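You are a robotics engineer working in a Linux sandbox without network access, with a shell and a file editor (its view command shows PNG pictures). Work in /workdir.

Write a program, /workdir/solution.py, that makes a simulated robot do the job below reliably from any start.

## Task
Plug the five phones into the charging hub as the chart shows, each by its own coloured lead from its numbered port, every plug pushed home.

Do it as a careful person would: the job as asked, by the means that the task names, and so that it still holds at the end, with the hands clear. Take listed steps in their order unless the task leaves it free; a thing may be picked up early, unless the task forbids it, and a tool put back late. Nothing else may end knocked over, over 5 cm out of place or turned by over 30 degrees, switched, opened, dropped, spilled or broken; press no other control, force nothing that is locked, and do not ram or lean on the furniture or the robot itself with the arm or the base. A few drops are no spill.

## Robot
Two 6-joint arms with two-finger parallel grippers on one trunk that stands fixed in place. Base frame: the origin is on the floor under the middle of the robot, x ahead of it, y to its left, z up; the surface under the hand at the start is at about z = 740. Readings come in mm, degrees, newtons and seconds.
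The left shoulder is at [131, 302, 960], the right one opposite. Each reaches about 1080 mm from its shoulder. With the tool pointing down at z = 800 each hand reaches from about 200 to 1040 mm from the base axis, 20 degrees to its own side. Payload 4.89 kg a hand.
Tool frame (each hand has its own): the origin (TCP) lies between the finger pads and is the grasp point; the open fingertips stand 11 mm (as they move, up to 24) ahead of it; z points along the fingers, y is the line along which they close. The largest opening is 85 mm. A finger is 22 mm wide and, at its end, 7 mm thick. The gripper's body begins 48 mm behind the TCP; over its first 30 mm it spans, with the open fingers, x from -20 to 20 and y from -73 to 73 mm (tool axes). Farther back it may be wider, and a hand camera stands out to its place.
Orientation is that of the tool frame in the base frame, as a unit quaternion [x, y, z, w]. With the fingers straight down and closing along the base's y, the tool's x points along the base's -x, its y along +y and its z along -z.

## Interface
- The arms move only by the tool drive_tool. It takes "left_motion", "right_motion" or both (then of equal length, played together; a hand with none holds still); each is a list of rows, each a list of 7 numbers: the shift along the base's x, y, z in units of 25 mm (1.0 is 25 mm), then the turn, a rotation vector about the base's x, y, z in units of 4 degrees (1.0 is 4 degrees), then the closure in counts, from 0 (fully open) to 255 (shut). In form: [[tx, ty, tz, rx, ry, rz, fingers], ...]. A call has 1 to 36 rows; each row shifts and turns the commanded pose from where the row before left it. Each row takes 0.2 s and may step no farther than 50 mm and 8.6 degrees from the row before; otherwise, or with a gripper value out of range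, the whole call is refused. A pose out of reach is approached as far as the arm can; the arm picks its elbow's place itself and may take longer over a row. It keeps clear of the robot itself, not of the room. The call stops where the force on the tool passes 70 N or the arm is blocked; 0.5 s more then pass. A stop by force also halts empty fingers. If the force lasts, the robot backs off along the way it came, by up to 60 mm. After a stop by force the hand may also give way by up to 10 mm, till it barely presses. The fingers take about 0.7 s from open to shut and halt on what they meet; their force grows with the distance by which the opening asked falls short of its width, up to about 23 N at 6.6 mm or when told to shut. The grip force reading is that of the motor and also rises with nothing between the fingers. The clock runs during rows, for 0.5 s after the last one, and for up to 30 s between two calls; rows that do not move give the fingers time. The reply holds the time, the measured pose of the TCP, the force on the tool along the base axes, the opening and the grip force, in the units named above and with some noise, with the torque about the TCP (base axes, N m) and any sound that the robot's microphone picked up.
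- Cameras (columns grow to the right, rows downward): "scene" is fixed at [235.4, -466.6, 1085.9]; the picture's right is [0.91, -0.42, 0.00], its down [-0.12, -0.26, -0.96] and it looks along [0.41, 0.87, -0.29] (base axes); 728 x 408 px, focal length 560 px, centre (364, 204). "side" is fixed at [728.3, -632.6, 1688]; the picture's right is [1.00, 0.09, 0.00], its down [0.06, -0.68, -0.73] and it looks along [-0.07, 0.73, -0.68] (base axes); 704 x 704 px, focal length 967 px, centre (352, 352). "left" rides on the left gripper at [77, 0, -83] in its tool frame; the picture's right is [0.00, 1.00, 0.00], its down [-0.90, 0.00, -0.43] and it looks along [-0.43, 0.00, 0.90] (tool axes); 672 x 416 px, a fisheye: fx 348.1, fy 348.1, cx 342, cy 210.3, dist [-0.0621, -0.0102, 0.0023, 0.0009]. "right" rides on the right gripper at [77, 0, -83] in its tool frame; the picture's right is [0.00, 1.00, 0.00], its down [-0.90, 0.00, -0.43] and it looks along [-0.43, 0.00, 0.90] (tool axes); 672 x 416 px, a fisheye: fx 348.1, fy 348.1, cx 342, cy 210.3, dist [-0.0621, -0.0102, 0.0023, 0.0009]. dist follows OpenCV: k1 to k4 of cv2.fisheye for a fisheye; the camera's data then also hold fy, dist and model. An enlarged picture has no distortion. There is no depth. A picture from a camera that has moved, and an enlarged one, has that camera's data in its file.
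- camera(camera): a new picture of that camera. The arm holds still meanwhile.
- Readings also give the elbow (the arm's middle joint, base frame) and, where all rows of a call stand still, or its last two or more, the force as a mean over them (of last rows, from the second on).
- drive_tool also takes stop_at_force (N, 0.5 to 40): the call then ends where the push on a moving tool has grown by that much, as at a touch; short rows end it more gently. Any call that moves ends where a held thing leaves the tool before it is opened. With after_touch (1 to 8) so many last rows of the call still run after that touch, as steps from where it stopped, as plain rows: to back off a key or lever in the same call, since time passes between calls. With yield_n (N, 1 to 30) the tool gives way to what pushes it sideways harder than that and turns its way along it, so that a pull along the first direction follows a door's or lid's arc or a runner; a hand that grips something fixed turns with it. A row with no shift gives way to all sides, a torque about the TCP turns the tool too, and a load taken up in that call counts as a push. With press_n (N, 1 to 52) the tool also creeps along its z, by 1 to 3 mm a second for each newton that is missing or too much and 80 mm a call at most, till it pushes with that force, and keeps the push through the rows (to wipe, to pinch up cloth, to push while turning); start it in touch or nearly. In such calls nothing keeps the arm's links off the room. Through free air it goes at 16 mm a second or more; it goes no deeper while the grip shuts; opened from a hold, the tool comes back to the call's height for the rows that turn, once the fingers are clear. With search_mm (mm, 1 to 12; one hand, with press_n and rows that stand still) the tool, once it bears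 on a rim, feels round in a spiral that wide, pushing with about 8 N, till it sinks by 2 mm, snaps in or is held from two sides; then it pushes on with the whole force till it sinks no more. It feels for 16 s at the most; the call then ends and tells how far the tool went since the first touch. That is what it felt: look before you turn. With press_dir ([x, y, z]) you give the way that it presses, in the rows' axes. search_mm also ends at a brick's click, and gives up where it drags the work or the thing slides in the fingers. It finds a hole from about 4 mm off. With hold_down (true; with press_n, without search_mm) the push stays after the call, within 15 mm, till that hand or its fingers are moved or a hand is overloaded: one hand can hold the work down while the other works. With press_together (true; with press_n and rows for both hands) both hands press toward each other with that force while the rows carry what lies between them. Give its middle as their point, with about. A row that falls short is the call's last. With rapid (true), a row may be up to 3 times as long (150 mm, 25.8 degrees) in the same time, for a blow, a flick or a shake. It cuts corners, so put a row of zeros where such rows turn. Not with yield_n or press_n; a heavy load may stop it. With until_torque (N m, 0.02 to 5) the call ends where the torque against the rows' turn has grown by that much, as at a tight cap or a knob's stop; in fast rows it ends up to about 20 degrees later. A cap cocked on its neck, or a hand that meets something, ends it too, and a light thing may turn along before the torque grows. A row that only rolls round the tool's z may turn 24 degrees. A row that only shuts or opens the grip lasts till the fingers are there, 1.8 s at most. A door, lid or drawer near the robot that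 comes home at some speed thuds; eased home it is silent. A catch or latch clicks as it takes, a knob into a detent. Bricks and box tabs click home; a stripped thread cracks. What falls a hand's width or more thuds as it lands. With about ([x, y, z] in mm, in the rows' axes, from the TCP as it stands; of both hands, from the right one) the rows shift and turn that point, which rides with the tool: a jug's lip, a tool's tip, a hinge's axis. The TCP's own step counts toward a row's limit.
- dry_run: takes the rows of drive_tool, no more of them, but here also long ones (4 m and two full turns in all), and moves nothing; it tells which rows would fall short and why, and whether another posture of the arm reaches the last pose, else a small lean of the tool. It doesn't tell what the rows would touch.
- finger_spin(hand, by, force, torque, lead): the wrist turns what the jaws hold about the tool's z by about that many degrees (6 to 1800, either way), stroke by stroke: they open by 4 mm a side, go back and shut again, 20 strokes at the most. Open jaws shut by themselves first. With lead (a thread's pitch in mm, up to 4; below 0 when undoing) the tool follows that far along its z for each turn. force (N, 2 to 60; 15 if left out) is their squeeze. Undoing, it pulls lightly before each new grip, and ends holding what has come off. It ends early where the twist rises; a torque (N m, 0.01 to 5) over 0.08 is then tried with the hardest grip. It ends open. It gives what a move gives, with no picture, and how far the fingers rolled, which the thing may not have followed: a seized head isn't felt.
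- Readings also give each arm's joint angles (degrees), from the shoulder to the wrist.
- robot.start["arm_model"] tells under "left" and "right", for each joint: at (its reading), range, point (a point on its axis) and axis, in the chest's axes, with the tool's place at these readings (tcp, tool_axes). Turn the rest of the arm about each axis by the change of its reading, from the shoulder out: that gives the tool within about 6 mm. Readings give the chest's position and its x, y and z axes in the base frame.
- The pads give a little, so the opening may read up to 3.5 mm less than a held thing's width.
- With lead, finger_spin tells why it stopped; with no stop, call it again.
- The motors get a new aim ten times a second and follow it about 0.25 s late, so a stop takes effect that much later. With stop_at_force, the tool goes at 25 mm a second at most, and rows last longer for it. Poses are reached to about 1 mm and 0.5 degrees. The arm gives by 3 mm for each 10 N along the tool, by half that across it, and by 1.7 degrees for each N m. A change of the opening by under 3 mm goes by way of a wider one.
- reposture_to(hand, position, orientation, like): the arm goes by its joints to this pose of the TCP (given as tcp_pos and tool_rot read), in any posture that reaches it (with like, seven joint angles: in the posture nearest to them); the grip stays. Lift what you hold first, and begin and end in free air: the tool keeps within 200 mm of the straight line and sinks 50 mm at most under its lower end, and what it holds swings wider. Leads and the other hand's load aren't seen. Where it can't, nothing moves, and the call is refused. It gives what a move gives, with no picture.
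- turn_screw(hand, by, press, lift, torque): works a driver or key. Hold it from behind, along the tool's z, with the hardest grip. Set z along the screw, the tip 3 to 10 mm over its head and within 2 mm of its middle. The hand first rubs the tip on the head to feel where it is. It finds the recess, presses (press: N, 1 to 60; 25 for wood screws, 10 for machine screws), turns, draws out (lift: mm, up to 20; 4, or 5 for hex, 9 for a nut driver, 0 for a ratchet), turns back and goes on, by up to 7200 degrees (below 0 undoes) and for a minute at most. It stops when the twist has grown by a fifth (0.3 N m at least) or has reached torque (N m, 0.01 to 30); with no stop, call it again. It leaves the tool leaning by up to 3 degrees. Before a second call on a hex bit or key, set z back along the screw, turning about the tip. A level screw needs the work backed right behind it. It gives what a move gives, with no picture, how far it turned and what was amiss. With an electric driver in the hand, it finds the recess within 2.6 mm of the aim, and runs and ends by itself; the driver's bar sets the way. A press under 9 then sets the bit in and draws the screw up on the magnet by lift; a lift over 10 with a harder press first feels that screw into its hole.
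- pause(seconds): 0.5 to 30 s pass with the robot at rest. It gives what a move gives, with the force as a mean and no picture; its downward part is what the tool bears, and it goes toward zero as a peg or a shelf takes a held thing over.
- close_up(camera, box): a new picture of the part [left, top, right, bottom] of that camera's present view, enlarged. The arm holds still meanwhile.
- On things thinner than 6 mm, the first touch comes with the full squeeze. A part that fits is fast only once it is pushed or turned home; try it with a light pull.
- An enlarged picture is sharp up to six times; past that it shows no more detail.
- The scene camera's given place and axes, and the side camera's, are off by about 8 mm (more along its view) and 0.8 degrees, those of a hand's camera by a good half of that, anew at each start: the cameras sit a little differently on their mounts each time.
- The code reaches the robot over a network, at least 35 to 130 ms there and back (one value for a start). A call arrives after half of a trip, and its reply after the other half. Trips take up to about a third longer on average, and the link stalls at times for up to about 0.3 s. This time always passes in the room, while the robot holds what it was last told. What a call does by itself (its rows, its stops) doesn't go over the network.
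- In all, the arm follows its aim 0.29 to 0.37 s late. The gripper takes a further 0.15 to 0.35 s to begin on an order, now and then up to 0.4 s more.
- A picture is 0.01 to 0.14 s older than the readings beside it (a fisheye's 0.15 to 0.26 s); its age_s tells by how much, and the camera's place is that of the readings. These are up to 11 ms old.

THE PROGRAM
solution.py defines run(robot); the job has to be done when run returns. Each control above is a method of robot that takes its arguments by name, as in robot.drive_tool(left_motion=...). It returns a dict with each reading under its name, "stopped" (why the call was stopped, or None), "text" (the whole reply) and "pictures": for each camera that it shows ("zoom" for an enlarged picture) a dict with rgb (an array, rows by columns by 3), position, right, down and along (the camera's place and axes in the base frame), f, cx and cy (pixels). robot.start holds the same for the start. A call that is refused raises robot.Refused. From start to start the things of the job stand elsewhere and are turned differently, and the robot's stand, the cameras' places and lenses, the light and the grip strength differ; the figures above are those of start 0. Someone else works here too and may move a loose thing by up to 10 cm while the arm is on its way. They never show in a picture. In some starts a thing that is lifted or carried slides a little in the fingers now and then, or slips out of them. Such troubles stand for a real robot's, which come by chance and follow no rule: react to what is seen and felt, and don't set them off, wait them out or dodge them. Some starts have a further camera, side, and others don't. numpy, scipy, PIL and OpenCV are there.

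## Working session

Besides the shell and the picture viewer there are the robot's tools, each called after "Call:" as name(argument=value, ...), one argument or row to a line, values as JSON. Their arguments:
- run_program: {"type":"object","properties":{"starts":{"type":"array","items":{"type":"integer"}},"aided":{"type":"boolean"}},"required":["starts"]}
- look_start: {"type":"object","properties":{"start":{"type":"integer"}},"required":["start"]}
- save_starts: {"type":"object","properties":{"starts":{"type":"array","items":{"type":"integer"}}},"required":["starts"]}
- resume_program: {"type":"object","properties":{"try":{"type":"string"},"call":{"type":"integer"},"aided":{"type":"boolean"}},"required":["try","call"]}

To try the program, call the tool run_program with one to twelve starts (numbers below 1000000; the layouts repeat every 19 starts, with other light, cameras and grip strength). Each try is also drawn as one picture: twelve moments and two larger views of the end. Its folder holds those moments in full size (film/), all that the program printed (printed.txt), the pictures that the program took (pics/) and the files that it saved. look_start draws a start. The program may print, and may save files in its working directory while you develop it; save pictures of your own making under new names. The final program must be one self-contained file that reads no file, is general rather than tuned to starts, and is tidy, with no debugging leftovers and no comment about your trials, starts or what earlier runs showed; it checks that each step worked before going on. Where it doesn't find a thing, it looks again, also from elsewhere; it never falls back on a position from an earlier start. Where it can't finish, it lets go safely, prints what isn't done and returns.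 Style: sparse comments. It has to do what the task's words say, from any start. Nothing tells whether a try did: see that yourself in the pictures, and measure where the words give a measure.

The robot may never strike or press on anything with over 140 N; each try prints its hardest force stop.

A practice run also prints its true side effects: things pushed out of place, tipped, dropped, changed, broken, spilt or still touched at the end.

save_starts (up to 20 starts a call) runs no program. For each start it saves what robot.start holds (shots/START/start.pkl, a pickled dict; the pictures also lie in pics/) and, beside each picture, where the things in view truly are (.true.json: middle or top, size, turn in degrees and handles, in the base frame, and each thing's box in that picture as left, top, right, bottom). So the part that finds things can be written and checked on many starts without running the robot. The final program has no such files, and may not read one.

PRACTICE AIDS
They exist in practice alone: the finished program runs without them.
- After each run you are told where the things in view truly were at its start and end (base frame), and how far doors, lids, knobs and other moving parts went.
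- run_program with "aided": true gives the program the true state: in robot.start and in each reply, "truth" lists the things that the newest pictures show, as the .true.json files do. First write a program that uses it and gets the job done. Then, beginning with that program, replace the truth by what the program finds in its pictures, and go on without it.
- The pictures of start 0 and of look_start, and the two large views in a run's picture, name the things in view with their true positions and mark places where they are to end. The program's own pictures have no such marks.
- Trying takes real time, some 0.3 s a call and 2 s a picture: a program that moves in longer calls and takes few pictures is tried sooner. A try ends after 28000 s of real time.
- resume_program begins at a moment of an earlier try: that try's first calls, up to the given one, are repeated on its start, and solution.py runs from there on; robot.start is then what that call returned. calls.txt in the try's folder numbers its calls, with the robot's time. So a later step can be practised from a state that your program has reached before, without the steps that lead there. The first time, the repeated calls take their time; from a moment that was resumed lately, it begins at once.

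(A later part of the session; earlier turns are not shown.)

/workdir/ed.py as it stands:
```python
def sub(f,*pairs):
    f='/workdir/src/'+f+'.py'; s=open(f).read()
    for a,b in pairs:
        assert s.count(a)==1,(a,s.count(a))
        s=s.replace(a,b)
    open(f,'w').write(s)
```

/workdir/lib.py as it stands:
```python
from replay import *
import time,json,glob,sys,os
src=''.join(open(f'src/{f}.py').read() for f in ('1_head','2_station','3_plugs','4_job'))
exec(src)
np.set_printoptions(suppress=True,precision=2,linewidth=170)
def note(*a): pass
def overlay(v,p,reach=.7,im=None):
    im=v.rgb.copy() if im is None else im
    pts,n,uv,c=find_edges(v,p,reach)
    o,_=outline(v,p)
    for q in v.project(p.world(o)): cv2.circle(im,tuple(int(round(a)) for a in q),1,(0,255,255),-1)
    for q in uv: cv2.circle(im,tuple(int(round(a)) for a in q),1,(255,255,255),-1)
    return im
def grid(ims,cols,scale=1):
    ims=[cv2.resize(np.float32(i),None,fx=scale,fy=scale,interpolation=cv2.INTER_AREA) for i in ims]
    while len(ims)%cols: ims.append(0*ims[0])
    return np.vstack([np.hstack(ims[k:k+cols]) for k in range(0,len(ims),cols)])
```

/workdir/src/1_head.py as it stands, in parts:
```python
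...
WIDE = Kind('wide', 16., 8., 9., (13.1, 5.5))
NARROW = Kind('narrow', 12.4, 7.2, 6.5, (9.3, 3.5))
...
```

```bash
cd /workdir; cat src/4_job.py; cat dev_tail.py; cat build.sh nv.py mos.py
```

```text
@dataclass(eq=False)
class Socket:
    name: str
    colour: str
    kind: Kind
    place: np.ndarray
    partner: 'Socket' = None
    filled: bool = False

    @property
    def plug(self):
        return Plug(self.colour, self.kind, self.place - BODY_HALF * X, np.eye(3))

    @property
    def side(self):
        """1 for the left one of a lead's two sockets, -1 for the right one."""
        return np.sign(self.place[1] - self.partner.place[1])


@dataclass
class Lead:
    """A lead's loose plugs with their sockets, and its line from the first of them."""
    colour: str
    plugs: list
    sockets: list
    line: np.ndarray
    room: np.ndarray


def end_plug(colour, line):
    ahead = line[-1] - line[-4]
    return Plug(colour, WIDE, vec(*line[-1], 4), turned((math.degrees(math.atan2(ahead[1], ahead[0])), 0, 0)))


def find_lead(table, view, sockets):
    """The lead that belongs in these empty sockets."""
    colour, anchor = sockets[0].colour, sockets[0].partner
    plugs = spot_plugs(table, colour)
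    if anchor.filled:
        home = replace(anchor.plug, place=view.at_height(view.project(anchor.plug.place), 4))
        plugs = [p for p in plugs if norm(p.place - home.place) > 20]
        if not plugs or plugs[0].score < .7:
            line, score = trace_cable(table, home)
            plug = min([end_plug(colour, line), *plugs], key=lambda p: norm(p.place[:2] - line[-1]) - 60 * p.score)
            return Lead(colour, [plug], sockets, line[::-1], table.room(colour)) if score > .5 else None
    if not plugs:
        return None
    line, score = trace_cable(table, plugs[0])
    note('  trace', colour, round(score, 2), [round(norm(line[-1] - p.place[:2])) for p in plugs[1:2]], [round(float(breadth(table, p)), 1) for p in plugs[:2]])
    if not anchor.filled:
        if len(plugs) > 1 and (plugs[1].score > .75 or norm(plugs[1].place[:2] - line[-1]) < 40):
            other = breadth(table, plugs[1])
        else:
            plugs, other = [plugs[0], end_plug(colour, line)], (WIDE.width + NARROW.width) / 2
        if breadth(table, plugs[0]) < other:
            sockets = sockets[::-1]
    return Lead(colour, plugs[:len(sockets)], sockets, line, table.room(colour))


def crowding(table, lead):
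    """How much the lead touches others; zero if it can be plugged in as it lies."""
    along = lead.line[:12] if len(lead.plugs) == 1 else lead.line
    cost = np.sum(np.maximum(0, 1 - table.at(lead.room, along) / 10)) / 2
    for plug in lead.plugs:
        room = table.at(lead.room, plug.world(vec(-14, -5, 4, 12)[:, None] * X)).min()
        cost += max(0, 1 - room / 20) * 2 + (plug.score < .7) + (abs(plug.yaw) > MAX_YAW)
    return cost


def cable_grip(table, lead, station):
    """A free stretch of cable to draw the lead by: its cost, its index on the line, and the grip."""
    last = len(lead.line) - 1
    ideal, indices = (last / 2, range(9, last - 8)) if len(lead.plugs) == 2 else (9, range(5, 22))
    own, others = table.own(lead.colour), table.others(lead.colour)
    choices = []
    for k, opening in product(indices, (20, 13)):
        along = lead.line[k + 1] - lead.line[k - 1]
        axes = turned((math.degrees(math.atan2(along[1], along[0])), 0, 0))
        place = vec(*lead.line[k - 1:k + 2].mean(0), -.3)
        half = opening // 2 + 10
        patch = place + lattice(vec(-14, -half, 0), X, Y, 29, 2 * half + 1) @ axes.T
        mine = table.at(own, patch)
        cost = (abs(k - ideal) / 4 + (opening < 20) + min(12, table.at(others, patch).sum() / 3)
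                + min(12, mine[np.abs(np.arange(-half, half + 1)) > 7].sum() / 6) + 6 * (mine.max(0).mean() < .8)
                + max(0, place[0] + 100) / 8 + max(0, station[0] + 15 - place[1]) / 10)
        choices.append((cost, k, Grip(place, tuple(angles_of(axes)), opening)))
    return min(choices, key=lambda choice: choice[0])


def plan_draw(table, lead, index, hand):
    """Where to draw a point of the lead so that its loose plugs come to lie clear: cost and place."""
    low, high = hand.station
    targets = lattice(vec(-450, low + 50, 0), 10 * Y, 10 * X, int((high - low) / 10) - 3, 32).reshape(-1, 3)
    targets = targets[norm(hand.reachable(targets) - targets) < 1e-6][:, :2]
    start, first = lead.line[index], lead.sockets[0]
    lane = (first.place[1] + first.partner.place[1]) / 2
    cost = np.abs(targets[:, 1] - lane) / 80 + norm(targets - start) / 150 + 5 * (norm(targets - start) < 40)
    lengths = TRACE_STEP * index, TRACE_STEP * (len(lead.line) - 1 - index)
    for plug, socket, length in zip(lead.plugs, lead.sockets, lengths):
        end, spread = plug.place[:2], min(40, length / 3)
        for t in np.linspace(.05, 1, 20):
            bend = start + t * (targets - start) + [0, socket.side * spread]
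            leg = end - bend
            end = bend + leg * np.minimum(1, (length - spread / 2) / (norm(leg)[:, None] + 1e-6))
        leg = end - bend
        ahead = leg / (norm(leg)[:, None] + 1e-6)
        cable = bend[:, None] + np.linspace(0, 1, 16)[:, None] * leg[:, None]
        cost += np.maximum(0, 1 - table.at(lead.room, cable).min(1) / 22) * 4
        cost += np.maximum(0, 1 - table.at(lead.room, end + 8 * ahead) / 45) * 6
        cost += 3 * (1 - ahead[:, 0]) + np.maximum(0, end[:, 0] + 70) / 10 + np.maximum(0, low + 15 - end[:, 1]) / 10
        cost += np.maximum(0, length - spread / 2 - norm(leg)) / 15
    if first.partner.filled:
        cost += np.maximum(0, norm(targets - first.partner.place[:2] + [35, 0]) - lengths[1] + 75)
    return cost.min(), vec(*targets[cost.argmin()], 0)


class Job:
    def __init__(self, robot):
        self.robot = robot
        self.hand = Hand(robot, 'left')
        self.sockets = []
        self.setbacks, self.draws = Counter(), Counter()
        self.stuck = set()
        self.table = None

    def open_sockets(self, colour=None):
        return [s for s in self.sockets if not s.filled and colour in (None, s.colour)]

    def find_station(self):
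        hand = self.hand
        Hand(self.robot, 'right').travel(vec(380, -360, 350), (0, 0, 0))
        for y, yaw in ((330, 0), (330, 25), (130, 0), (530, 0), (130, -25), (-70, 0)):
            hand.shift_frame((ROUGH_TABLE * Z - hand.origin) @ hand.frame, -angles_of(hand.frame)[0])
            hand.travel(vec(500, y, 290), (yaw, 40, 0), rest=2)
            score, place, turn = find_hub(hand.look_wide())
            note('hub', score, place, turn)
            if score > .55:
                hand.shift_frame(place, turn)
                if calibrate(hand):
                    note('calibrated', hand.origin, angles_of(hand.frame), hand.mount)
                    return
        raise GiveUp('the hub was not found')

    def read_plan(self):
        hand = self.hand
        chart = None
        for yaw, distance in ((0, 400), (15, 370), (-15, 430), (0, 470)):
            hand.face(vec(200, 0, 130), (yaw, 45, 0), distance)
            chart = read_chart(hand.look_at(vec(200, 0, 130), 200))
            if chart:
                break
        else:
            raise GiveUp('the chart could not be read')
        for _ in range(3):
            phones = find_phones(hand)
            if len(phones) == len(chart):
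                break
        else:
            raise GiveUp('the phones were not all found')
        order = match_colours([patch for _, patch in chart], [colour for _, colour in phones])
        for k, ((colour, _), place) in enumerate(zip(chart, hub_ports(vec(0, 0, PORT_HEIGHT, 0)))):
            port = Socket(f'the {colour} lead in port {k + 1}', colour, WIDE, place)
            port.partner = Socket(f'the {colour} lead in its phone', colour, NARROW, phones[order[k]][0], port)
            self.sockets += [port, port.partner]
        ys = [s.place[1] for s in self.sockets]
        hand.station = (min(ys) - 45, max(ys) + 45)
        note('plan', [(s.colour, s.place.round(1).tolist()) for s in self.sockets if s.kind is NARROW])

    def fixed_points(self):
        """The tops of the hub, the phones and the plugs that are home."""
        low, high = self.hand.station
        points = lattice(vec(-.5, low, PHONE_TOP), 3 * Y, 3 * X, int((high - low) / 3), 20).reshape(-1, 3)
        points[np.abs(points[:, 1]) < 112, 2] = HUB_HEIGHT
        plugs = [lattice(s.place + vec(-36, -8, 4), 4 * Y, 4 * X, 5, 9).reshape(-1, 3) for s in self.sockets if s.filled]
        return np.vstack([points, *plugs])

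    def survey(self):
        """The leads that aren't home yet, seen from high above; from elsewhere too if one is missing."""
        hand = self.hand
        low, high = hand.station
        colours = [colour for colour in HUES if self.open_sockets(colour)]
        hand.closure = 0
        for x, y in ((-210, 0), (-240, 130), (-240, -130)):
            hand.place_eye(vec(x, (low + high) / 2 + 20 + y, 620), (0, -13, 0))
            views = [hand.enlarge([left, 0, left + 220, 250]) for left in (132 - y / 2, 332 - y / 2)]
            self.table = Map(views, (-490, low - 70), (500, int(high - low) + 200))
            note('survey', self.robot.n)
            leads = [find_lead(self.table, views[0], self.open_sockets(colour)) for colour in colours]
            if all(leads):
                break
        return [lead for lead in leads if lead]

    def look_closely(self, place):
        views = []
        for x, y in ((-95, 0), (-25, 65), (-25, -65)):
            self.hand.place_eye(vec(place[0] + x, place[1] + y, 200), (0, 0, 0))
            views.append(self.hand.look_at(place, 80))
        return views

    def look_at_held(self, held, spread=(4, 1, .8, 1, 6, 1)):
        """Measure how the plug sits between the fingers; the plug is None if it isn't there."""
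        hand = self.hand
        view = hand.look_at(hand.p + hand.axes @ vec(4, 0, -20), 26).unmasked()
        plug = fit_plug([view], held.carried_by(hand), spread, (6, 4, 2.5, 1.4, 1, .7))
        held = plug.relative_to(hand)
        note('  held', held.place, angles_of(held.axes), round(plug.score, 2), 'w', hand.width)
        return view, held if plug.score > .5 else None

    def close_on(self, grip):
        """Come down on a grip and shut the fingers; False if something was in their way."""
        hand = self.hand
        tips = grip.place + (.6 + FINGER_HALF * abs(heading(grip.angles[1])[1])) * Z
        goal = tips + FINGER_LENGTH * turned(grip.angles)[:, 2]
        hand.open_to(grip.opening)
        hand.travel(goal + 22 * Z, grip.angles, level=70)
        hand.settle(goal + 22 * Z, (1, 1, 3))
        hand.move((hand.aim + (goal - hand.p) * Z, None), step=4, stop_at_force=5)
        note('  down', hand.p - goal, hand.force, hand.reply['stopped'])
        if norm(hand.p - goal) > 5 or hand.p[2] > goal[2] + 2.2:
            return False
        if not hand.reply['stopped']:
            hand.settle(goal, (1.2, 1.2, .9), 3)
        hand.open_to(0)
        note('  width', hand.width)
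        return True

    def let_go(self):
        hand = self.hand
        hand.open_to(hand.width + 7)
        hand.move((vec(*hand.aim[:2], max(hand.aim[2], FINGER_LENGTH + 70)), None), step=20)

    def draw(self, lead, index, grip, target):
        """Take the lead by its cable and draw it clear of the others, its plugs trailing."""
        hand = self.hand
        note('draw', lead.colour, index, grip, target, 't', hand.reply['time_s'], 'call', self.robot.n)
        turn = wrap(-90 * lead.sockets[0].side - grip.angles[0])
        yaw = min((90, -90), key=lambda yaw: max(abs(yaw - turn), 110) - 10 * np.sign(yaw * grip.place[1]))
        start = wrap(yaw - turn)
        if abs(start) > MAX_YAW:
            start = wrap(start + 180)
        grip.angles, angles = (start, 0, 0), (np.clip(start + turn, -MAX_YAW, MAX_YAW), 0, 0)
        drawn = self.close_on(grip) and 1.2 < hand.width < CABLE + 1.3
        if drawn:
            end = target + (FINGER_LENGTH + 2) * Z
            lift = 35 if len(lead.plugs) == 2 else 15
            way = [(hand.aim + .15 * (end - hand.aim) + lift * Z, None), (end + lift * Z, angles)]
            drawn = hand.move(*way, step=20, stop_at_force=6)
            hand.move((vec(*hand.aim[:2], end[2] + 1), None), step=12, stop_at_force=5)
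            note('  drawn', drawn, hand.p, hand.width, hand.reply['stopped'])
        self.let_go()
        return drawn

    def take(self, rough):
        """Pick up the plug near a rough place; returns its socket and its pose in the hand, or None."""
        hand = self.hand
        sockets = self.open_sockets(rough.colour)
        views = self.look_closely(rough.place)
        plug = locate_plug(views, rough, [s.kind for s in sockets])
        if plug is None or abs(plug.yaw) > MAX_YAW + 5:
            note('  not located')
            return None
        note('  located', plug.kind.name, plug.place, angles_of(plug.axes), round(plug.score, 2))
        if abs(plug.place[2] - plug.kind.height / 2) < 1 and np.all(np.abs(angles_of(plug.axes)[1:]) < [3, 12]):
            plug.place[2] = plug.kind.height / 2
        points = lead_points(views, plug.place)
        grip = plan_grip(plug, points, self.fixed_points())
        note('  grip', grip)
        if grip is None:
            return None
        if not self.close_on(grip) or hand.width < NARROW.height - 1.2 or hand.width > WIDE.width + 1.2:
            self.let_go()
            return None
        guess = plug.relative_to(hand)
        socket = next((s for s in sockets if self.holds(s.kind)), None)
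        if socket is None and hand.width > WIDE.height + 1 or not self.lift(plug, points):
            self.let_go()
            return None
        if socket is None:
            self.lay_down(plug.colour, 40 * (-1) ** self.setbacks[plug.colour])
            return None
        axes = turned((0, angles_of(guess.axes)[1], 0))
        note('  guess', guess.place, angles_of(guess.axes))
        held = self.look_at_held(Plug(plug.colour, socket.kind, guess.place * [1, 0, 1], axes, gripped=True))[1]
        if not self.sits_well(held):
            self.lay_down(plug.colour)
            return None
        return socket, held

    def holds(self, kind):
        return abs(self.hand.width - kind.width) < 1.3

    def sits_well(self, held):
        """Whether the plug can go home like this without the fingers meeting the socket's face."""
        if held is None or not self.holds(held.kind):
            return False
        pitch = angles_of(held.axes)[1]
        return -20 < pitch < 8 and -.6 + max(0, pitch) / 3 < held.place[0] < 10

    def lift(self, plug, points):
        """Draw the plug out from under whatever is over its nose, then raise it."""
        hand = self.hand
        others = points[points[:, 3] != LABEL[plug.colour], :2]
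        poses = []
        if plug.tip[0] > -14:
            poses.append((hand.aim + vec(-plug.tip[0] - 20, 0, 3), None))
        elif norm(others - plug.tip[:2]).min(initial=99) < 11:
            poses.append((hand.aim - 15 * heading(plug.yaw) + 1.5 * Z, None))
        start = poses[-1][0] if poses else hand.aim
        return hand.move(*poses, (vec(*start[:2], CARRY_HEIGHT + 20), None), step=15, rest=2)

    def lay_down(self, colour, roll=0):
        """Put the held plug on a clear patch of the table, pointing at the hub and rolled by so much."""
        hand = self.hand
        low, high = hand.station
        spots = lattice(vec(-250, low + 30, 0), 10 * Y, 10 * X, int((high - low) / 10), 17).reshape(-1, 3)
        cost = norm((spots - hand.p)[:, :2]) / 8 - np.minimum(self.table.at(self.table.room(colour), spots), 40)
        for socket in self.sockets:
            if socket.filled and socket.colour == colour:
                cost += np.maximum(0, norm(spots - socket.place) - .75 * CABLE_LENGTH)
                cost += np.maximum(0, 70 + socket.side * (spots - socket.place)[:, 1]) / 2
        angles = (0, 0, roll)
        spot = spots[cost.argmin()] + FINGER_LENGTH * turned(angles)[:, 2]
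        note('  lay down', spot, roll)
        hand.move((vec(*spot[:2], hand.aim[2]), angles), step=20, stop_at_force=6)
        hand.move((vec(*hand.aim[:2], spot[2] + 1 + abs(roll) / 6), None), step=6, stop_at_force=4)
        self.let_go()

    def stand_off(self, socket, held, gap):
        """The hand's pose that puts the plug's tip this far before the socket."""
        angles = (0, -angles_of(held.axes)[1], 0)
        return socket.place - gap * X - turned(angles) @ held.tip, angles

    def bring(self, socket, held):
        hand = self.hand
        goal, angles = self.stand_off(socket, held, STAND_OFF)
        above = goal + (CARRY_HEIGHT - PORT_HEIGHT) * Z
        way = [(above - 25 * X, angles), (above, None), (goal, None)]
        return hand.move(*way, step=20, rest=2, stop_at_force=6) and self.holds(held.kind)

    def push(self, socket, held):
        """Push the plug along the socket's axis; returns how far it is from home."""
        hand = self.hand
        hand.heard = ''
        short = socket.plug.place[0] - held.carried_by(hand).place[0]
        hand.move((hand.aim + (short + 11) * X, None), step=1.5, stop_at_force=PUSH)
        short = socket.plug.place[0] - held.carried_by(hand).place[0]
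        note('  pushed: short', round(short, 2), hand.p - socket.place, hand.force, hand.heard, hand.reply['stopped'])
        return short

    def ease(self):
        hand = self.hand
        for _ in range(3):
            if norm(hand.force + [2, 0, 0]) > 4.5:
                hand.move((hand.aim + (hand.force + [2, 0, 0]) / [5.5, 7, 5], None))

    def insert(self, socket, held):
        hand = self.hand
        for attempt in range(5):
            view, held = self.look_at_held(held)
            if not self.sits_well(held):
                return False
            seen, contrast = find_socket(view, socket.place, socket.kind, 4)
            seen = view.at_height(view.project(seen), PORT_HEIGHT)
            note('  socket', seen - socket.place, round(contrast, 2))
            if contrast > .12:
                socket.place = seen
            goal, angles = self.stand_off(socket, held, 3)
            hand.move((hand.aim + goal - hand.p, angles))
            hand.settle(goal, (1.5, .45, .45))
            note('  aligned', hand.p - goal)
            short = self.push(socket, held)
            if short < 1.2 or 'snap' in hand.heard:
                self.ease()
                return True
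            hand.move((self.stand_off(socket, held, STAND_OFF)[0], None), rest=2)
        return False

    def is_home(self, socket):
        hand = self.hand
        view = hand.look_at(socket.plug.place, 30).unmasked()
        plug = fit_plug([view], socket.plug, (5, 1, .3, 1, 1, 1), (6, 4, 2.5, 1.4, 1, .7))
        note('  home?', plug.place - socket.plug.place, angles_of(plug.axes), round(plug.score, 2))
        return plug.score > .45 and socket.plug.place[0] - plug.place[0] < 1.2

    def plug_in(self, rough):
        hand = self.hand
        note('take', rough.colour, rough.place, 't', hand.reply['time_s'], 'call', self.robot.n)
        taken = self.take(rough)
        if taken is None:
            return False
        socket, held = taken
        if self.bring(socket, held) and self.insert(socket, held):
            hand.open_to(hand.width + 9)
            socket.filled = self.is_home(socket)
            hand.move((hand.aim + 45 * Z, None), step=20)
            return socket.filled
        note('  failed', hand.width, hand.reply['stopped'])
        hand.move((hand.aim - 12 * X, None), (vec(hand.aim[0] - 15, hand.aim[1], CARRY_HEIGHT + 20), None))
        if hand.width > 2:
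            self.lay_down(socket.colour)
        return False

    def first_plug(self, lead):
        """The plug whose move disturbs the other one least."""
        if len(lead.plugs) == 1:
            return lead.plugs[0]

        def cost(k):
            socket, other = lead.sockets[k], lead.plugs[1 - k]
            apart = socket.side * (socket.place - other.place)[1]
            return norm(socket.place - other.place) + 5 * max(0, 60 - apart) + 300 * (lead.plugs[k].score < .7)

        return lead.plugs[min((0, 1), key=cost)]

    def sweeps(self, lead, leads):
        """How many plugs of other leads lie where this one will pass."""
        ends = [s.place[:2] + [x, 0] for s in self.sockets if s.colour == lead.colour for x in (0, -90)]
        hull = cv2.convexHull(np.vstack([lead.line, *ends]).astype(np.float32))
        return sum(cv2.pointPolygonTest(hull, tuple(plug.place[:2]), True) > -20
                   for other in leads if other is not lead for plug in other.plugs)

    def next_step(self, leads):
        """Plug in a lead that lies clear, the one that is begun first; else draw one clear."""
        options = []
        for lead in leads:
            colour, begun = lead.colour, len(lead.plugs) == 1
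            crowded = crowding(self.table, lead)
            cost = 3 * self.setbacks[colour] - 12 * begun + .4 * self.sweeps(lead, leads)
            if colour not in self.stuck and (crowded < .15 or begun or self.draws[colour] > 1):
                options.append((cost + crowded, lead, None))
            else:
                held, index, grip = cable_grip(self.table, lead, self.hand.station)
                laid, target = plan_draw(self.table, lead, index, self.hand)
                options.append((cost + 2 + held + laid / 2 + self.draws[colour], lead, (index, grip, target)))
            note('  option', colour, 'crowded', round(crowded, 2), 'cost', round(options[-1][0], 1), [(p.place[:2].round().tolist(), round(p.yaw), round(float(p.score), 2)) for p in lead.plugs])
        _, lead, draw = min(options, key=lambda option: option[0])
        if draw:
            self.draws[lead.colour] += 1
            done = self.draw(lead, *draw)
            self.stuck.discard(lead.colour)
        else:
            self.grasped = False
            done = self.plug_in(self.first_plug(lead))
            if not done:
                self.stuck.add(lead.colour)
        self.setbacks[lead.colour] += not done

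    def work(self):
        self.find_station()
        self.read_plan()
        for _ in range(24):
            leads = self.survey() if self.open_sockets() else []
            if not leads:
                break
            self.next_step(leads)


def run(robot):
    job = Job(robot)
    try:
        job.work()
    except (GiveUp, robot.Refused) as reason:
        print('Stopped:', reason)
    job.hand.travel(vec(-250, 0, 300), (0, 0, 0))
    print('Not done:', [s.name for s in job.open_sockets()], dict(+job.setbacks), dict(job.draws))


# ---- development only ----
import pickle as _pk, time as _time, traceback as _tb
np.set_printoptions(suppress=True, precision=2, linewidth=170)
_notes = []
def note(*a):
    if not _notes: _notes.append(open('notes.txt', 'w'))
    print(*a, file=_notes[0], flush=True)
class _Log:
    def __init__(s, robot):
        s._r, s.start, s.Refused, s.n = robot, robot.start, robot.Refused, 0
        s._f = open('log.pkl', 'wb'); s._put('start', {}, robot.start)
    def _put(s, name, kw, r):
        q = dict(r); q['pictures'] = {c: dict(p, rgb=cv2.imencode('.png', p['rgb'])[1].tobytes()) for c, p in r.get('pictures', {}).items()}
        _pk.dump((name, kw, q), s._f); s._f.flush()
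    def __getattr__(s, name):
        def call(**kw):
            r = getattr(s._r, name)(**kw); s.n += 1; s._put(name, kw, r); return r
        return call
_run = run
def run(robot):
    t = _time.time(); log = _Log(robot)
    try: _run(log)
    except Exception: print(_tb.format_exc())
    print('wall', round(_time.time() - t), 'cpu', round(_time.process_time()), 'calls', log.n)
cat src/1_head.py src/2_station.py src/3_plugs.py src/4_job.py dev_tail.py > solution.py; python3 -m pyflakes solution.py 2>/dev/null; python3 -c "import solution"
import re,sys
def brief(run,full=False):
    t=open(f'runs/{run}/notes.txt').read()
    t=re.sub(r'stopped in row \d+ \(left hand\): the force on the tool changed.*','F',t)
    t=t.replace('np.float64','').replace("'",'').replace('heard: ','')
    t=re.sub(r'(-?\d+\.\d*)(e-\d+)?',lambda m:('%.1f'%float(m.group(0))).replace('.0','').replace('-0','0') if abs(float(m.group(0)))<.05 else ('%.1f'%float(m.group(0))).removesuffix('.0'),t)
    t=re.sub(r'[ ]+',' ',t).replace('[ ','[').replace(' ]',']').replace('Grip(place=array(','').replace('), angles=',' ').replace('(','').replace(')','').replace(',','')
    out=[]
    for l in t.split('\n'):
        if l.startswith(' '): out[-1].append(l.strip())
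        elif l: out.append([l])
    return out
if __name__=='__main__':
    keep=sys.argv[1].split(',')
    for run in sys.argv[2:]:
        print('==',run)
        for b in brief(run):
            if b[0].startswith(('hub','calib','plan','survey')) and 'ALL' not in keep: continue
            print(b[0],'|','; '.join(l for l in b[1:] if keep[0] in('all','ALL') or l.startswith(tuple(keep))))
from lib import *
import re
def hand_for(run,log):
    class R: start=decode(log[0][2])
    h=Hand(R,'left')
    line=[l for l in open(f'runs/{run}/notes.txt') if l.startswith('calibrated')][0]
    v=[float(x) for x in re.findall(r'-?\d+\.\d*',line)]
    h.shift_frame(vec(*v[:3])-h.origin,v[3]); h.mount=vec(*v[6:12]); h.station=(-365,285)
    return h
def surveys(run):
    log=read_log('runs/'+run); h=hand_for(run,log); out=[]; cur=[]
    for k,(n,kw,r) in enumerate(log):
        if n=='close_up' and kw["box"] in([192,0,492,300],[202,0,482,390]):
            cur.append(View(decode(r)['pictures']['zoom'],h))
            if len(cur)==3: out.append((k,cur)); cur=[]
    return out
def mosaic(vs,step=1.,x0=30,x1=-480):
    P=lattice(vec(x0,330,10),-step*Y,-step*X,int(720/step),int((x0-x1)/step))
    d=np.array([np.abs(P[...,1]-v.place[1]) for v in vs]).argmin(0)
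    im=np.zeros(P.shape,np.float32)
    for k,v in enumerate(vs): im[d==k]=v.sample(P)[d==k]
    return im
if __name__=='__main__':
    S=surveys(sys.argv[1]); idx=eval(sys.argv[2]); ims=[]
    for i in idx:
        if i>=len(S): break
        im=mosaic(S[i][1],float(sys.argv[3]) if len(sys.argv)>3 else 2.); cv2.putText(im,f'{i}:{S[i][0]}',(5,12),0,.5,(255,255,255)); ims.append(im)
    save('v/a.png',grid(ims,int(1500/ims[0].shape[1])))
```

```bash
cd /workdir; python3 - <<'E'
from ed import sub
sub('4_job',("(WIDE.width + NARROW.width) / 2","(WIDE.width + NARROW.width) / 2 + 2.3"))
E
sh build.sh; df -h . | tail -1; du -sh runs; cat lib.py replay.py; nproc
```

```text
/dev/vda        252G  2.4G   79G   3% /
927M	runs
from replay import *
import time,json,glob,sys,os
src=''.join(open(f'src/{f}.py').read() for f in ('1_head','2_station','3_plugs','4_job'))
exec(src)
np.set_printoptions(suppress=True,precision=2,linewidth=170)
def note(*a): pass
def overlay(v,p,reach=.7,im=None):
    im=v.rgb.copy() if im is None else im
    pts,n,uv,c=find_edges(v,p,reach)
    o,_=outline(v,p)
    for q in v.project(p.world(o)): cv2.circle(im,tuple(int(round(a)) for a in q),1,(0,255,255),-1)
    for q in uv: cv2.circle(im,tuple(int(round(a)) for a in q),1,(255,255,255),-1)
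    return im
def grid(ims,cols,scale=1):
    ims=[cv2.resize(np.float32(i),None,fx=scale,fy=scale,interpolation=cv2.INTER_AREA) for i in ims]
    while len(ims)%cols: ims.append(0*ims[0])
    return np.vstack([np.hstack(ims[k:k+cols]) for k in range(0,len(ims),cols)])
import pickle, sys, numpy as np, cv2
def read_log(run):
    out=[]; f=open(f'{run}/log.pkl','rb')
    while True:
        try: out.append(pickle.load(f))
        except Exception: return out
def decode(r):
    r=dict(r); r['pictures']={c:dict(p,rgb=cv2.imdecode(np.frombuffer(p['rgb'],np.uint8),1)) for c,p in r['pictures'].items()}; return r
class End(BaseException): pass
class Replay:
    class Refused(Exception): pass
    def __init__(s,run,stop=None):
        s.log=read_log(run); s.start=decode(s.log[0][2]); s.n=0; s.stop=stop or len(s.log)-1
    def __getattr__(s,name):
        def call(**kw):
            if s.n>=s.stop: raise End('end')
            s.n+=1
            if s.log[s.n][0]!=name: raise End(f'diverged at {s.n}: {name} vs {s.log[s.n][0]}')
            return decode(s.log[s.n][2])
        return call
def save(name,rgb): cv2.imwrite(name,np.ascontiguousarray(np.clip(rgb,0,255).astype(np.uint8)[...,::-1]))
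2
```

Call:
run_program(
  starts=[0,3,7,11,15,18],
)

```text
start 0: the program ran to its end; ended at 890 s after 461 calls; force stops 0; side effects: none; picture: runs/010_start0/film.png
truly, at the start (base frame, mm): red charging lead middle [545.0, 560.0, 742.0]; wide red plug middle [648.0, 531.0, 744.0], turned -85.0 degrees; narrow red plug middle [640.0, 606.0, 744.0], turned -85.0 degrees; green charging lead middle [531.0, 329.0, 742.0]; wide green plug middle [627.0, 375.0, 744.0], turned -86.0 degrees; narrow green plug middle [634.0, 299.0, 744.0], turned -86.0 degrees; blue charging lead middle [554.0, 290.0, 743.0]; wide blue plug middle [656.0, 259.0, 744.0], turned -86.0 degrees; narrow blue plug middle [650.0, 335.0, 744.0], turned -86.0 degrees; yellow charging lead middle [450.0, 245.0, 744.0]; wide yellow plug middle [535.0, 303.0, 745.0], turned -78.0 degrees; narrow yellow plug middle [558.0, 235.0, 744.0], turned -78.0 degrees; orange charging lead middle [547.0, -23.0, 742.0]; wide orange plug middle [619.0, 39.0, 744.0], turned -56.0 degrees; narrow orange plug middle [660.0, -25.0, 744.0], turned -56.0 degrees; spray pump middle [520.0, -80.0, 784.0], turned -90.0 degrees
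truly, at the end (base frame, mm): red charging lead middle [626.0, 486.0, 759.0]; wide red plug middle [712.0, 385.0, 776.0], turned -90.0 degrees; narrow red plug middle [711.0, 585.0, 776.0], turned -90.0 degrees; green charging lead middle [634.0, 306.0, 762.0]; wide green plug middle [712.0, 425.0, 776.0], turned -90.0 degrees; narrow green plug middle [711.0, 186.0, 776.0], turned -90.0 degrees; blue charging lead middle [625.0, 405.0, 761.0]; wide blue plug middle [712.0, 305.0, 776.0], turned -90.0 degrees; narrow blue plug middle [711.0, 505.0, 776.0], turned -90.0 degrees; yellow charging lead middle [635.0, 227.0, 760.0]; wide yellow plug middle [712.0, 345.0, 776.0], turned -90.0 degrees; narrow yellow plug middle [711.0, 105.0, 776.0], turned -90.0 degrees; orange charging lead middle [636.0, 150.0, 759.0]; wide orange plug middle [712.0, 265.0, 776.0], turned -90.0 degrees; narrow orange plug middle [711.0, 25.0, 776.0], turned -90.0 degrees; spray bottle middle [510.0, -253.0, 778.0], turned -90.0 degrees
Not done: [] {'yellow': 1, 'green': 3, 'blue': 2} {'yellow': 3, 'green': 4, 'blue': 3}
wall 1059 cpu 40 calls 461

start 3: the program ran to its end; ended at 663 s after 351 calls; force stops 0; side effects: none; picture: runs/010_start3/film.png
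truly, at the start (base frame, mm): red charging lead middle [470.0, 434.0, 743.0]; wide red plug middle [573.0, 464.0, 745.0], turned -53.0 degrees; narrow red plug middle [527.0, 524.0, 744.0], turned -53.0 degrees; green charging lead middle [593.0, 451.0, 742.0]; wide green plug middle [700.0, 448.0, 744.0], turned -113.0 degrees; narrow green plug middle [670.0, 378.0, 744.0], turned -113.0 degrees; blue charging lead middle [562.0, 280.0, 742.0]; wide blue plug middle [645.0, 213.0, 744.0], turned -108.0 degrees; narrow blue plug middle [668.0, 286.0, 744.0], turned -108.0 degrees; yellow charging lead middle [489.0, 79.0, 742.0]; wide yellow plug middle [558.0, 161.0, 744.0], turned -61.0 degrees; narrow yellow plug middle [594.0, 94.0, 744.0], turned -61.0 degrees; orange charging lead middle [608.0, 82.0, 742.0]; wide orange plug middle [709.0, 123.0, 744.0], turned -130.0 degrees; narrow orange plug middle [660.0, 65.0, 744.0], turned -130.0 degrees; spray pump middle [520.0, -130.0, 784.0], turned -90.0 degrees
truly, at the end (base frame, mm): red charging lead middle [625.0, 436.0, 760.0]; wide red plug middle [712.0, 335.0, 776.0], turned -90.0 degrees; narrow red plug middle [711.0, 535.0, 776.0], turned -90.0 degrees; green charging lead middle [633.0, 255.0, 763.0]; wide green plug middle [712.0, 375.0, 776.0], turned -90.0 degrees; narrow green plug middle [711.0, 135.0, 776.0], turned -90.0 degrees; blue charging lead middle [626.0, 354.0, 758.0]; wide blue plug middle [712.0, 255.0, 776.0], turned -90.0 degrees; narrow blue plug middle [711.0, 455.0, 776.0], turned -90.0 degrees; yellow charging lead middle [634.0, 176.0, 761.0]; wide yellow plug middle [712.0, 295.0, 776.0], turned -90.0 degrees; narrow yellow plug middle [711.0, 55.0, 776.0], turned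 -90.0 degrees; orange charging lead middle [644.0, 85.0, 761.0]; wide orange plug middle [712.0, 215.0, 777.0], turned -90.0 degrees; narrow orange plug middle [711.0, -24.0, 776.0], turned -90.0 degrees; spray bottle middle [510.0, -303.0, 778.0], turned -90.0 degrees
Not done: [] {'green': 1} {'yellow': 1, 'red': 1, 'green': 2}
wall 790 cpu 29 calls 351

start 7: the program ran to its end; ended at 706 s after 353 calls; force stops 0; side effects: none; picture: runs/010_start7/film.png
truly, at the start (base frame, mm): red charging lead middle [672.0, 654.0, 742.0]; wide red plug middle [774.0, 620.0, 744.0], turned -88.0 degrees; narrow red plug middle [770.0, 696.0, 744.0], turned -88.0 degrees; green charging lead middle [608.0, 425.0, 744.0]; wide green plug middle [679.0, 506.0, 744.0], turned -61.0 degrees; narrow green plug middle [712.0, 439.0, 744.0], turned -63.0 degrees; blue charging lead middle [617.0, 338.0, 744.0]; wide blue plug middle [721.0, 308.0, 744.0], turned -84.0 degrees; narrow blue plug middle [710.0, 382.0, 744.0], turned -83.0 degrees; yellow charging lead middle [711.0, 172.0, 742.0]; wide yellow plug middle [810.0, 214.0, 744.0], turned -88.0 degrees; narrow yellow plug middle [811.0, 138.0, 744.0], turned -88.0 degrees; orange charging lead middle [639.0, 36.0, 742.0]; wide orange plug middle [711.0, 109.0, 744.0], turned -58.0 degrees; narrow orange plug middle [750.0, 44.0, 744.0], turned -58.0 degrees; spray pump middle [620.0, -30.0, 784.0], turned -90.0 degrees
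truly, at the end (base frame, mm): red charging lead middle [726.0, 535.0, 759.0]; wide red plug middle [812.0, 435.0, 776.0], turned -90.0 degrees; narrow red plug middle [811.0, 635.0, 776.0], turned -90.0 degrees; green charging lead middle [735.0, 357.0, 762.0]; wide green plug middle [812.0, 475.0, 776.0], turned -90.0 degrees; narrow green plug middle [811.0, 235.0, 776.0], turned -90.0 degrees; blue charging lead middle [725.0, 455.0, 760.0]; wide blue plug middle [812.0, 355.0, 776.0], turned -90.0 degrees; narrow blue plug middle [811.0, 555.0, 776.0], turned -90.0 degrees; yellow charging lead middle [735.0, 275.0, 758.0]; wide yellow plug middle [812.0, 395.0, 776.0], turned -90.0 degrees; narrow yellow plug middle [811.0, 155.0, 776.0], turned -90.0 degrees; orange charging lead middle [735.0, 198.0, 760.0]; wide orange plug middle [812.0, 315.0, 776.0], turned -90.0 degrees; narrow orange plug middle [811.0, 75.0, 776.0], turned -90.0 degrees; spray bottle middle [610.0, -203.0, 778.0], turned -90.0 degrees
Not done: [] {'green': 2} {'green': 4, 'blue': 2}
wall 885 cpu 33 calls 353

start 11: the program ran to its end; ended at 723 s after 344 calls; force stops 0; side effects: none; picture: runs/010_start11/film.png
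truly, at the start (base frame, mm): red charging lead middle [504.0, 484.0, 743.0]; wide red plug middle [598.0, 433.0, 744.0], turned -98.0 degrees; narrow red plug middle [608.0, 508.0, 744.0], turned -98.0 degrees; green charging lead middle [585.0, 495.0, 742.0]; wide green plug middle [691.0, 504.0, 744.0], turned -106.0 degrees; narrow green plug middle [669.0, 431.0, 744.0], turned -106.0 degrees; blue charging lead middle [561.0, 261.0, 743.0]; wide blue plug middle [667.0, 301.0, 745.0], turned -56.0 degrees; narrow blue plug middle [609.0, 347.0, 744.0], turned -52.0 degrees; yellow charging lead middle [564.0, 240.0, 744.0]; wide yellow plug middle [684.0, 239.0, 744.0], turned -111.0 degrees; narrow yellow plug middle [623.0, 162.0, 744.0], turned -109.0 degrees; orange charging lead middle [561.0, 64.0, 742.0]; wide orange plug middle [666.0, 42.0, 744.0], turned -123.0 degrees; narrow orange plug middle [624.0, -21.0, 744.0], turned -123.0 degrees; spray pump middle [520.0, -80.0, 784.0], turned -90.0 degrees
truly, at the end (base frame, mm): red charging lead middle [625.0, 486.0, 758.0]; wide red plug middle [712.0, 385.0, 776.0], turned -90.0 degrees; narrow red plug middle [711.0, 585.0, 776.0], turned -90.0 degrees; green charging lead middle [631.0, 295.0, 760.0]; wide green plug middle [710.0, 421.0, 776.0], turned -76.0 degrees; narrow green plug middle [710.0, 186.0, 777.0], turned -92.0 degrees; blue charging lead middle [625.0, 406.0, 760.0]; wide blue plug middle [712.0, 305.0, 776.0], turned -90.0 degrees; narrow blue plug middle [711.0, 506.0, 776.0], turned -90.0 degrees; yellow charging lead middle [667.0, 216.0, 776.0]; wide yellow plug middle [712.0, 345.0, 776.0], turned -90.0 degrees; narrow yellow plug middle [711.0, 105.0, 776.0],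 turned -90.0 degrees; orange charging lead middle [635.0, 145.0, 758.0]; wide orange plug middle [712.0, 265.0, 776.0], turned -90.0 degrees; narrow orange plug middle [711.0, 25.0, 776.0], turned -90.0 degrees; spray bottle middle [510.0, -253.0, 778.0], turned -90.0 degrees
Not done: [] {'blue': 1, 'yellow': 2} {'red': 1, 'green': 1, 'blue': 2, 'yellow': 2}
wall 884 cpu 34 calls 344

start 15: the program ran to its end; ended at 633 s after 325 calls; force stops 0; side effects: none; picture: runs/010_start15/film.png
truly, at the start (base frame, mm): red charging lead middle [583.0, 584.0, 742.0]; wide red plug middle [690.0, 592.0, 744.0], turned -67.0 degrees; narrow red plug middle [657.0, 660.0, 744.0], turned -65.0 degrees; green charging lead middle [572.0, 503.0, 744.0]; wide green plug middle [674.0, 500.0, 744.0], turned -115.0 degrees; narrow green plug middle [654.0, 430.0, 744.0], turned -117.0 degrees; blue charging lead middle [514.0, 315.0, 742.0]; wide blue plug middle [620.0, 294.0, 744.0], turned -80.0 degrees; narrow blue plug middle [605.0, 369.0, 744.0], turned -80.0 degrees; yellow charging lead middle [526.0, 184.0, 742.0]; wide yellow plug middle [626.0, 225.0, 744.0], turned -89.0 degrees; narrow yellow plug middle [626.0, 149.0, 744.0], turned -89.0 degrees; orange charging lead middle [454.0, 109.0, 743.0]; wide orange plug middle [532.0, 182.0, 745.0], turned -68.0 degrees; narrow orange plug middle [560.0, 111.0, 744.0], turned -68.0 degrees; spray pump middle [520.0, -80.0, 784.0], turned -90.0 degrees
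truly, at the end (base frame, mm): red charging lead middle [625.0, 485.0, 760.0]; wide red plug middle [712.0, 385.0, 776.0], turned -90.0 degrees; narrow red plug middle [711.0, 585.0, 776.0], turned -90.0 degrees; green charging lead middle [634.0, 306.0, 762.0]; wide green plug middle [712.0, 425.0, 776.0], turned -90.0 degrees; narrow green plug middle [711.0, 186.0, 776.0], turned -90.0 degrees; blue charging lead middle [626.0, 405.0, 758.0]; wide blue plug middle [712.0, 305.0, 776.0], turned -90.0 degrees; narrow blue plug middle [711.0, 505.0, 776.0], turned -90.0 degrees; yellow charging lead middle [633.0, 224.0, 761.0]; wide yellow plug middle [712.0, 344.0, 776.0], turned -87.0 degrees; narrow yellow plug middle [711.0, 105.0, 776.0], turned -90.0 degrees; orange charging lead middle [634.0, 145.0, 762.0]; wide orange plug middle [712.0, 265.0, 776.0], turned -90.0 degrees; narrow orange plug middle [711.0, 25.0, 776.0], turned -90.0 degrees; spray bottle middle [510.0, -253.0, 778.0], turned -90.0 degrees
Not done: [] {} {'green': 1, 'orange': 2, 'yellow': 2}
wall 783 cpu 29 calls 325

start 18: the program ran to its end; ended at 673 s after 341 calls; force stops 0; side effects: none; picture: runs/010_start18/film.png
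truly, at the start (base frame, mm): red charging lead middle [685.0, 526.0, 742.0]; wide red plug middle [792.0, 520.0, 744.0], turned -72.0 degrees; narrow red plug middle [768.0, 592.0, 744.0], turned -72.0 degrees; green charging lead middle [608.0, 380.0, 742.0]; wide green plug middle [715.0, 382.0, 744.0], turned -110.0 degrees; narrow green plug middle [688.0, 311.0, 744.0], turned -110.0 degrees; blue charging lead middle [686.0, 349.0, 744.0]; wide blue plug middle [781.0, 302.0, 744.0], turned -93.0 degrees; narrow blue plug middle [784.0, 378.0, 744.0], turned -93.0 degrees; yellow charging lead middle [684.0, 156.0, 742.0]; wide yellow plug middle [773.0, 216.0, 744.0], turned -77.0 degrees; narrow yellow plug middle [789.0, 142.0, 744.0], turned -77.0 degrees; orange charging lead middle [656.0, -17.0, 742.0]; wide orange plug middle [747.0, 36.0, 744.0], turned -78.0 degrees; narrow orange plug middle [762.0, -38.0, 744.0], turned -78.0 degrees; spray pump middle [620.0, -80.0, 784.0], turned -90.0 degrees
truly, at the end (base frame, mm): red charging lead middle [726.0, 485.0, 758.0]; wide red plug middle [812.0, 385.0, 776.0], turned -90.0 degrees; narrow red plug middle [811.0, 585.0, 776.0], turned -90.0 degrees; green charging lead middle [733.0, 306.0, 763.0]; wide green plug middle [812.0, 425.0, 776.0], turned -90.0 degrees; narrow green plug middle [811.0, 185.0, 776.0], turned -90.0 degrees; blue charging lead middle [726.0, 406.0, 760.0]; wide blue plug middle [812.0, 305.0, 776.0], turned -90.0 degrees; narrow blue plug middle [811.0, 504.0, 776.0], turned -90.0 degrees; yellow charging lead middle [735.0, 225.0, 760.0]; wide yellow plug middle [812.0, 345.0, 776.0], turned -90.0 degrees; narrow yellow plug middle [811.0, 105.0, 776.0], turned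 -90.0 degrees; orange charging lead middle [735.0, 147.0, 759.0]; wide orange plug middle [812.0, 265.0, 776.0], turned -90.0 degrees; narrow orange plug middle [811.0, 26.0, 776.0], turned -90.0 degrees; spray bottle middle [610.0, -253.0, 778.0], turned -90.0 degrees
Not done: [] {'red': 1, 'green': 1} {'red': 2, 'yellow': 1, 'green': 2, 'blue': 1}
wall 757 cpu 32 calls 341
```

```bash
cd /workdir; rm -rf runs/*/pics; python3 nv.py pushed,home,failed,not,lay,drawn,down 010_start11 010_start0
```

```text
== 010_start11
take orange [-101 -364 4] t 40.2 call 26 | down [0.5 0.7 0.1] [0.3 -0.6 -0.1] None; pushed: short -0.4 [-14 -0.4 20.8] [-0.8 -0.6 -1.3] snap F; home? [0.8 0 0] [0.2 0.4 -0.1] 0.7
take orange [-57 -302 4] t 82.2 call 50 | down [0.9 0.7 0.2] [-0.4 0.3 -0.1] None; pushed: short -0.1 [-19.6 -0.3 24.4] [-0.8 0.7 -1.2] snap F; home? [0.2 -0.1 0] [0.1 0.3 0] 1
draw red 24 [-286.9  143.7 -0.3] -100 0 0 opening=20 [-410 205 0] t 133.9 call 78 | down [0.6 0.4 0] [0.3 0.1 0.1] F; drawn True [-410.3 204.2 26.6] 2.8 None
take red [-255 206 4] t 163.4 call 89 | down [-0.2 0.4 -0.3] [0.1 0 0.1] None; pushed: short -0.8 [-13.2 -0.1 20.8] [-1.4 -0.6 -0.6] snap F; home? [0.9 0.2 0] [0 0.4 0] 0.8
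take red [-243 107 4] t 207.8 call 111 | down [-0.6 0.5 -0.5] [0.2 0.2 1.3] None; pushed: short 0.3 [-16.3 -0.4 19.8] [-2 0.3 -0.1] snap F; home? [-0.3 0 -0.1] [0 0.7 0.1] 0.8
draw green 24 [-202.6 163.7 -0.3] -101 0 0 opening=20 [-360 15 0] t 255.2 call 133 | down [0.1 -0.1 0.1] [0.6 0.9 0.7] F; drawn True [-359.7 15.2 27.4] 2.8 None
take green [-213 114 4] t 287.5 call 144 | down [-0.1 0.8 0] [-0.3 0.7 0.9] None; pushed: short -0.4 [-12.3 0 20.9] [-1.3 1.9 1.7] snap F; home? [0.5 0.4 -0.1] [0 -0.2 0.1] 0.9
take green [-152 -1 4] t 332.1 call 169 | down [0.8 0.7 -0.2] [0.3 -1 0.1] None; pushed: short -0.2 [-13.4 -0.5 20.9] [-0.5 0.3 2.4] snap F; home? [1 -0.3 0] [0.2 0 0] 0.6
draw blue 17 [-162.6 -128.9 -0.3] -149 0 0 opening=20 [-380 65 0] t 375.2 call 191 | down [0.5 -0.4 0.4] [0.4 -0.4 0.2] None; drawn True [-379.7 64.7 27.7] 3.2 F
draw yellow 34 [-306 61.4 -0.3] -68 0 0 opening=20 [-450 -235 0] t 409 call 202 | down [0.2 -0.1 0.5] [0 -0.7 0.7] None; drawn True [-450.6 -234 25.9] 3.1 None
take blue [-349 -87 4] t 445.4 call 214 | down [0.3 0.2 -0.4] [0.3 0.2 0.3] None; pushed: short 1 [-14.2 -0.1 21.9] [0.1 -0.5 -1] snap F; home? [0.4 0 0] [0.1 0.6 -0.1] 0.8
take blue [-104 57 4] t 496.4 call 238 | 
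draw blue 9 [-162.6 14.8  -0.3] -140 0 0 opening=20 [-220 45 0] t 510.1 call 247 | down [0.6 0.5 0.5] [0.7 0 0.4] None; drawn True [-219.8 44.7 26.4] 2.7 None
take blue [-210 121 4] t 534.7 call 259 | down [0 0.1 -0.1] [-0.3 -0.5 -0.4] None; pushed: short -0.9 [-14.3 -0.3 20.2] [-1.7 -0.2 -0.7] snap F; home? [0.1 0.7 0] [0 0.1 0] 0.8
take yellow [-433 -131 4] t 578.6 call 281 | down [0.4 0 0.4] [-0.4 -0.2 0.1] None; pushed: short -0.4 [-13.3 -0.5 21.2] [0.1 -0.2 -0.5] snap F; home? [0.9 -0.1 0] [0.1 0.4 0] 0.8
take yellow [-157 54 4] t 634.1 call 304 | 
draw yellow 15 [-97.7 -49.8  -0.3] -78 0 0 opening=20 [-210 -65 0] t 647.4 call 313 | down [0.9 0.6 0.1] [1.2 0.1 0.8] None; drawn False [-133.6 -53.4 27.6] 2.9 None
take yellow [-172 59 4] t 672.3 call 324 | down [0 0 -0.6] [-0.5 0.4 0.4] None; pushed: short -0.7 [-13.3 -0.8 20.8] [-1.3 -0.4 -0.9] snap F; home? [0.8 -0.2 0] [0 0 0] 0.7
== 010_start0
take red [-84 258 4] t 39.6 call 26 | down [-0.4 -1.3 -0.8] [-0.2 0.5 3.5] None; pushed: short -0.9 [-13.2 -0.4 20.6] [-0.9 -0.5 0.4] snap F; home? [1.2 0.4 0] [0 0.4 0.1] 0.8
take red [-74 184 4] t 84.7 call 56 | down [1.5 1.4 0.6] [0.2 0.3 0.3] None; pushed: short -0.4 [-13.5 -0.7 21.4] [-0.8 0.8 -0.3] snap F; home? [0.3 0.3 -0.1] [-0.2 0 0] 0.8
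take orange [-106 -308 4] t 128.9 call 81 | down [-0.9 0.7 0.6] [0 -0.8 0.3] None; pushed: short -0.3 [-13.6 -1.1 21.2] [-1.5 0 1.1] snap F; home? [0.3 -0.1 0] [0.1 0 0] 0.9
take orange [-94 -278 4] t 179.5 call 108 | down [1.3 -0.8 -0.3] [0 0 0.6] None; pushed: short -0.8 [-12.7 -0.7 21] [-0.5 1 -0.5] snap F; home? [1.1 -0.1 0] [-0.2 0.1 0] 0.8
draw yellow 24 [-334.2 -125.8 -0.3] -57.5 0 0 opening=20 [-450 -185 0] t 227 call 138 | down [1.1 -0.5 -0.2] [-0.3 1.3 1.8] None; drawn True [-447.6 -184.5 27.8] 2.8 None
draw green 24 [-254.4  -26.4 -0.3] -81 0 0 opening=20 [-380 135 0] t 255.1 call 149 | down [1 -0.7 -0.2] [0.2 -0.6 0.7] F; drawn True [-381 135.8 27.7] 2.9 None
draw blue 19 [-318 -79.4 -0.3] -93 0 0 opening=20 [-420 -135 0] t 286.6 call 160 | down [-0.3 -0.3 -0.3] [1.3 -3.1 4.1] None; drawn False [-318.7 -79.5 26.8] 2.7 None
draw yellow 24 [-449.8 -172.6 -0.3] 87.5 0 0 opening=20 [-450 -315 0] t 308.4 call 171 | down [-1.1 -0.4 -0.2] [0 0.1 0.2] None; drawn True [-451.4 -314.2 27] 2.5 None
take yellow [-308 -257 4] t 338.9 call 183 | down [0.9 0 -0.6] [-0.1 0.8 -0.8] None; pushed: short -0.8 [-11.6 -0.5 20.8] [-1.6 0 -0.5] snap F; home? [0.7 0.1 0] [0 0 0] 0.8
take yellow [-367 -161 4] t 392.7 call 212 | not located
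draw yellow 10 [-294.1 -193.4 -0.3] -25.5 0 0 opening=20 [-250 -305 0] t 407.4 call 221 | down [2 0.2 -0.1] [-0.8 -0.2 0.6] None; drawn True [-249.4 -305.8 27.5] 2.9 None
take yellow [-268 -253 4] t 435.7 call 234 | down [-0.3 0.3 -0.7] [0.4 0.1 -0.3] None; pushed: short -0.8 [-12.4 -0.8 19.9] [-2.2 -1 3.1] snap F; home? [0.1 0 0] [0 0.1 0] 0.9
draw green 24 [-389.6 117.7  -0.3] -111 0 0 opening=20 [-430 245 0] t 491.6 call 259 | down [1.9 0.1 0.8] [-0.5 0 0.6] None; drawn True [-427.5 244.8 26.8] 2.9 None
take green [-356 80 4] t 523.3 call 273 | 
draw blue 24 [-377.6 -68.3 -0.3] -46 0 0 opening=20 [-450 -175 0] t 537.6 call 282 | down [-2.7 0.1 -0.4] [-0.3 -0.2 0.6] None; drawn True [-451.1 -174.6 27.6] 2.8 None
take blue [-388 4 4] t 568.8 call 296 | down [0.2 0.3 -0.2] [-0.8 0.4 0.9] None
draw green 24 [-455 137.1 -0.3] -108 0 0 opening=20 [-450 275 0] t 595.5 call 311 | down [47.5 16.1 20.5] [0.9 0.4 -0.3] None
take green [-284 174 4] t 617 call 325 | down [-0.1 0.9 -1.1] [0.2 -0.5 0.4] None; pushed: short -0.7 [-13.7 -0.8 21.3] [-1.2 0.8 -0.6] snap F; home? [0.4 -0.1 -0.2] [-0.1 -0.6 0.2] 0.9
take green [-349 8 4] t 664.1 call 350 | not located
draw green 9 [-283.8  44.1 -0.3] 34.5 0 0 opening=20 [-240 -35 0] t 678 call 359 | down [-0.3 -0.5 0.6] [-0.6 0.7 0.3] None; drawn True [-241.2 -35.2 26.8] 2.7 None
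take green [-266 -96 4] t 703.3 call 370 | down [-0.3 -0.4 2.2] [-0.1 0.5 0] None; pushed: short 5.4 [-20.3 -2.5 19.8] [-2.3 -0.2 0] F; pushed: short -0.7 [-14.4 -1.2 21.2] [-1.4 -0.2 1.8] snap F; home? [0.6 0 0] [0.1 0.1 0] 0.7
draw blue 24 [-460.2 -149.2  -0.3] 109 0 0 opening=20 [-450 -195 0] t 764.7 call 404 | down [-0.1 0.1 -0.2] [0.3 -0.1 1.4] None; drawn True [-450.2 -193.6 26.5] 2.9 None
take blue [-368 -38 4] t 790.9 call 416 | down [-0.2 0.7 -0.3] [0.7 -0.4 0.3] None; pushed: short -0.8 [-11.2 -0.8 20.7] [-2.6 0.5 2.1] snap F; home? [0.8 0 0] [-0.1 0.2 0] 0.8
take blue [-226 -61 4] t 843.9 call 439 | down [-1.2 -0.4 0.2] [0.4 -0.3 0.7] None; pushed: short -0.4 [-14.9 -0.6 20.5] [-2.9 0.5 0.3] snap F; home? [0.4 0.1 -0.1] [-0.1 0.1 0] 1
```

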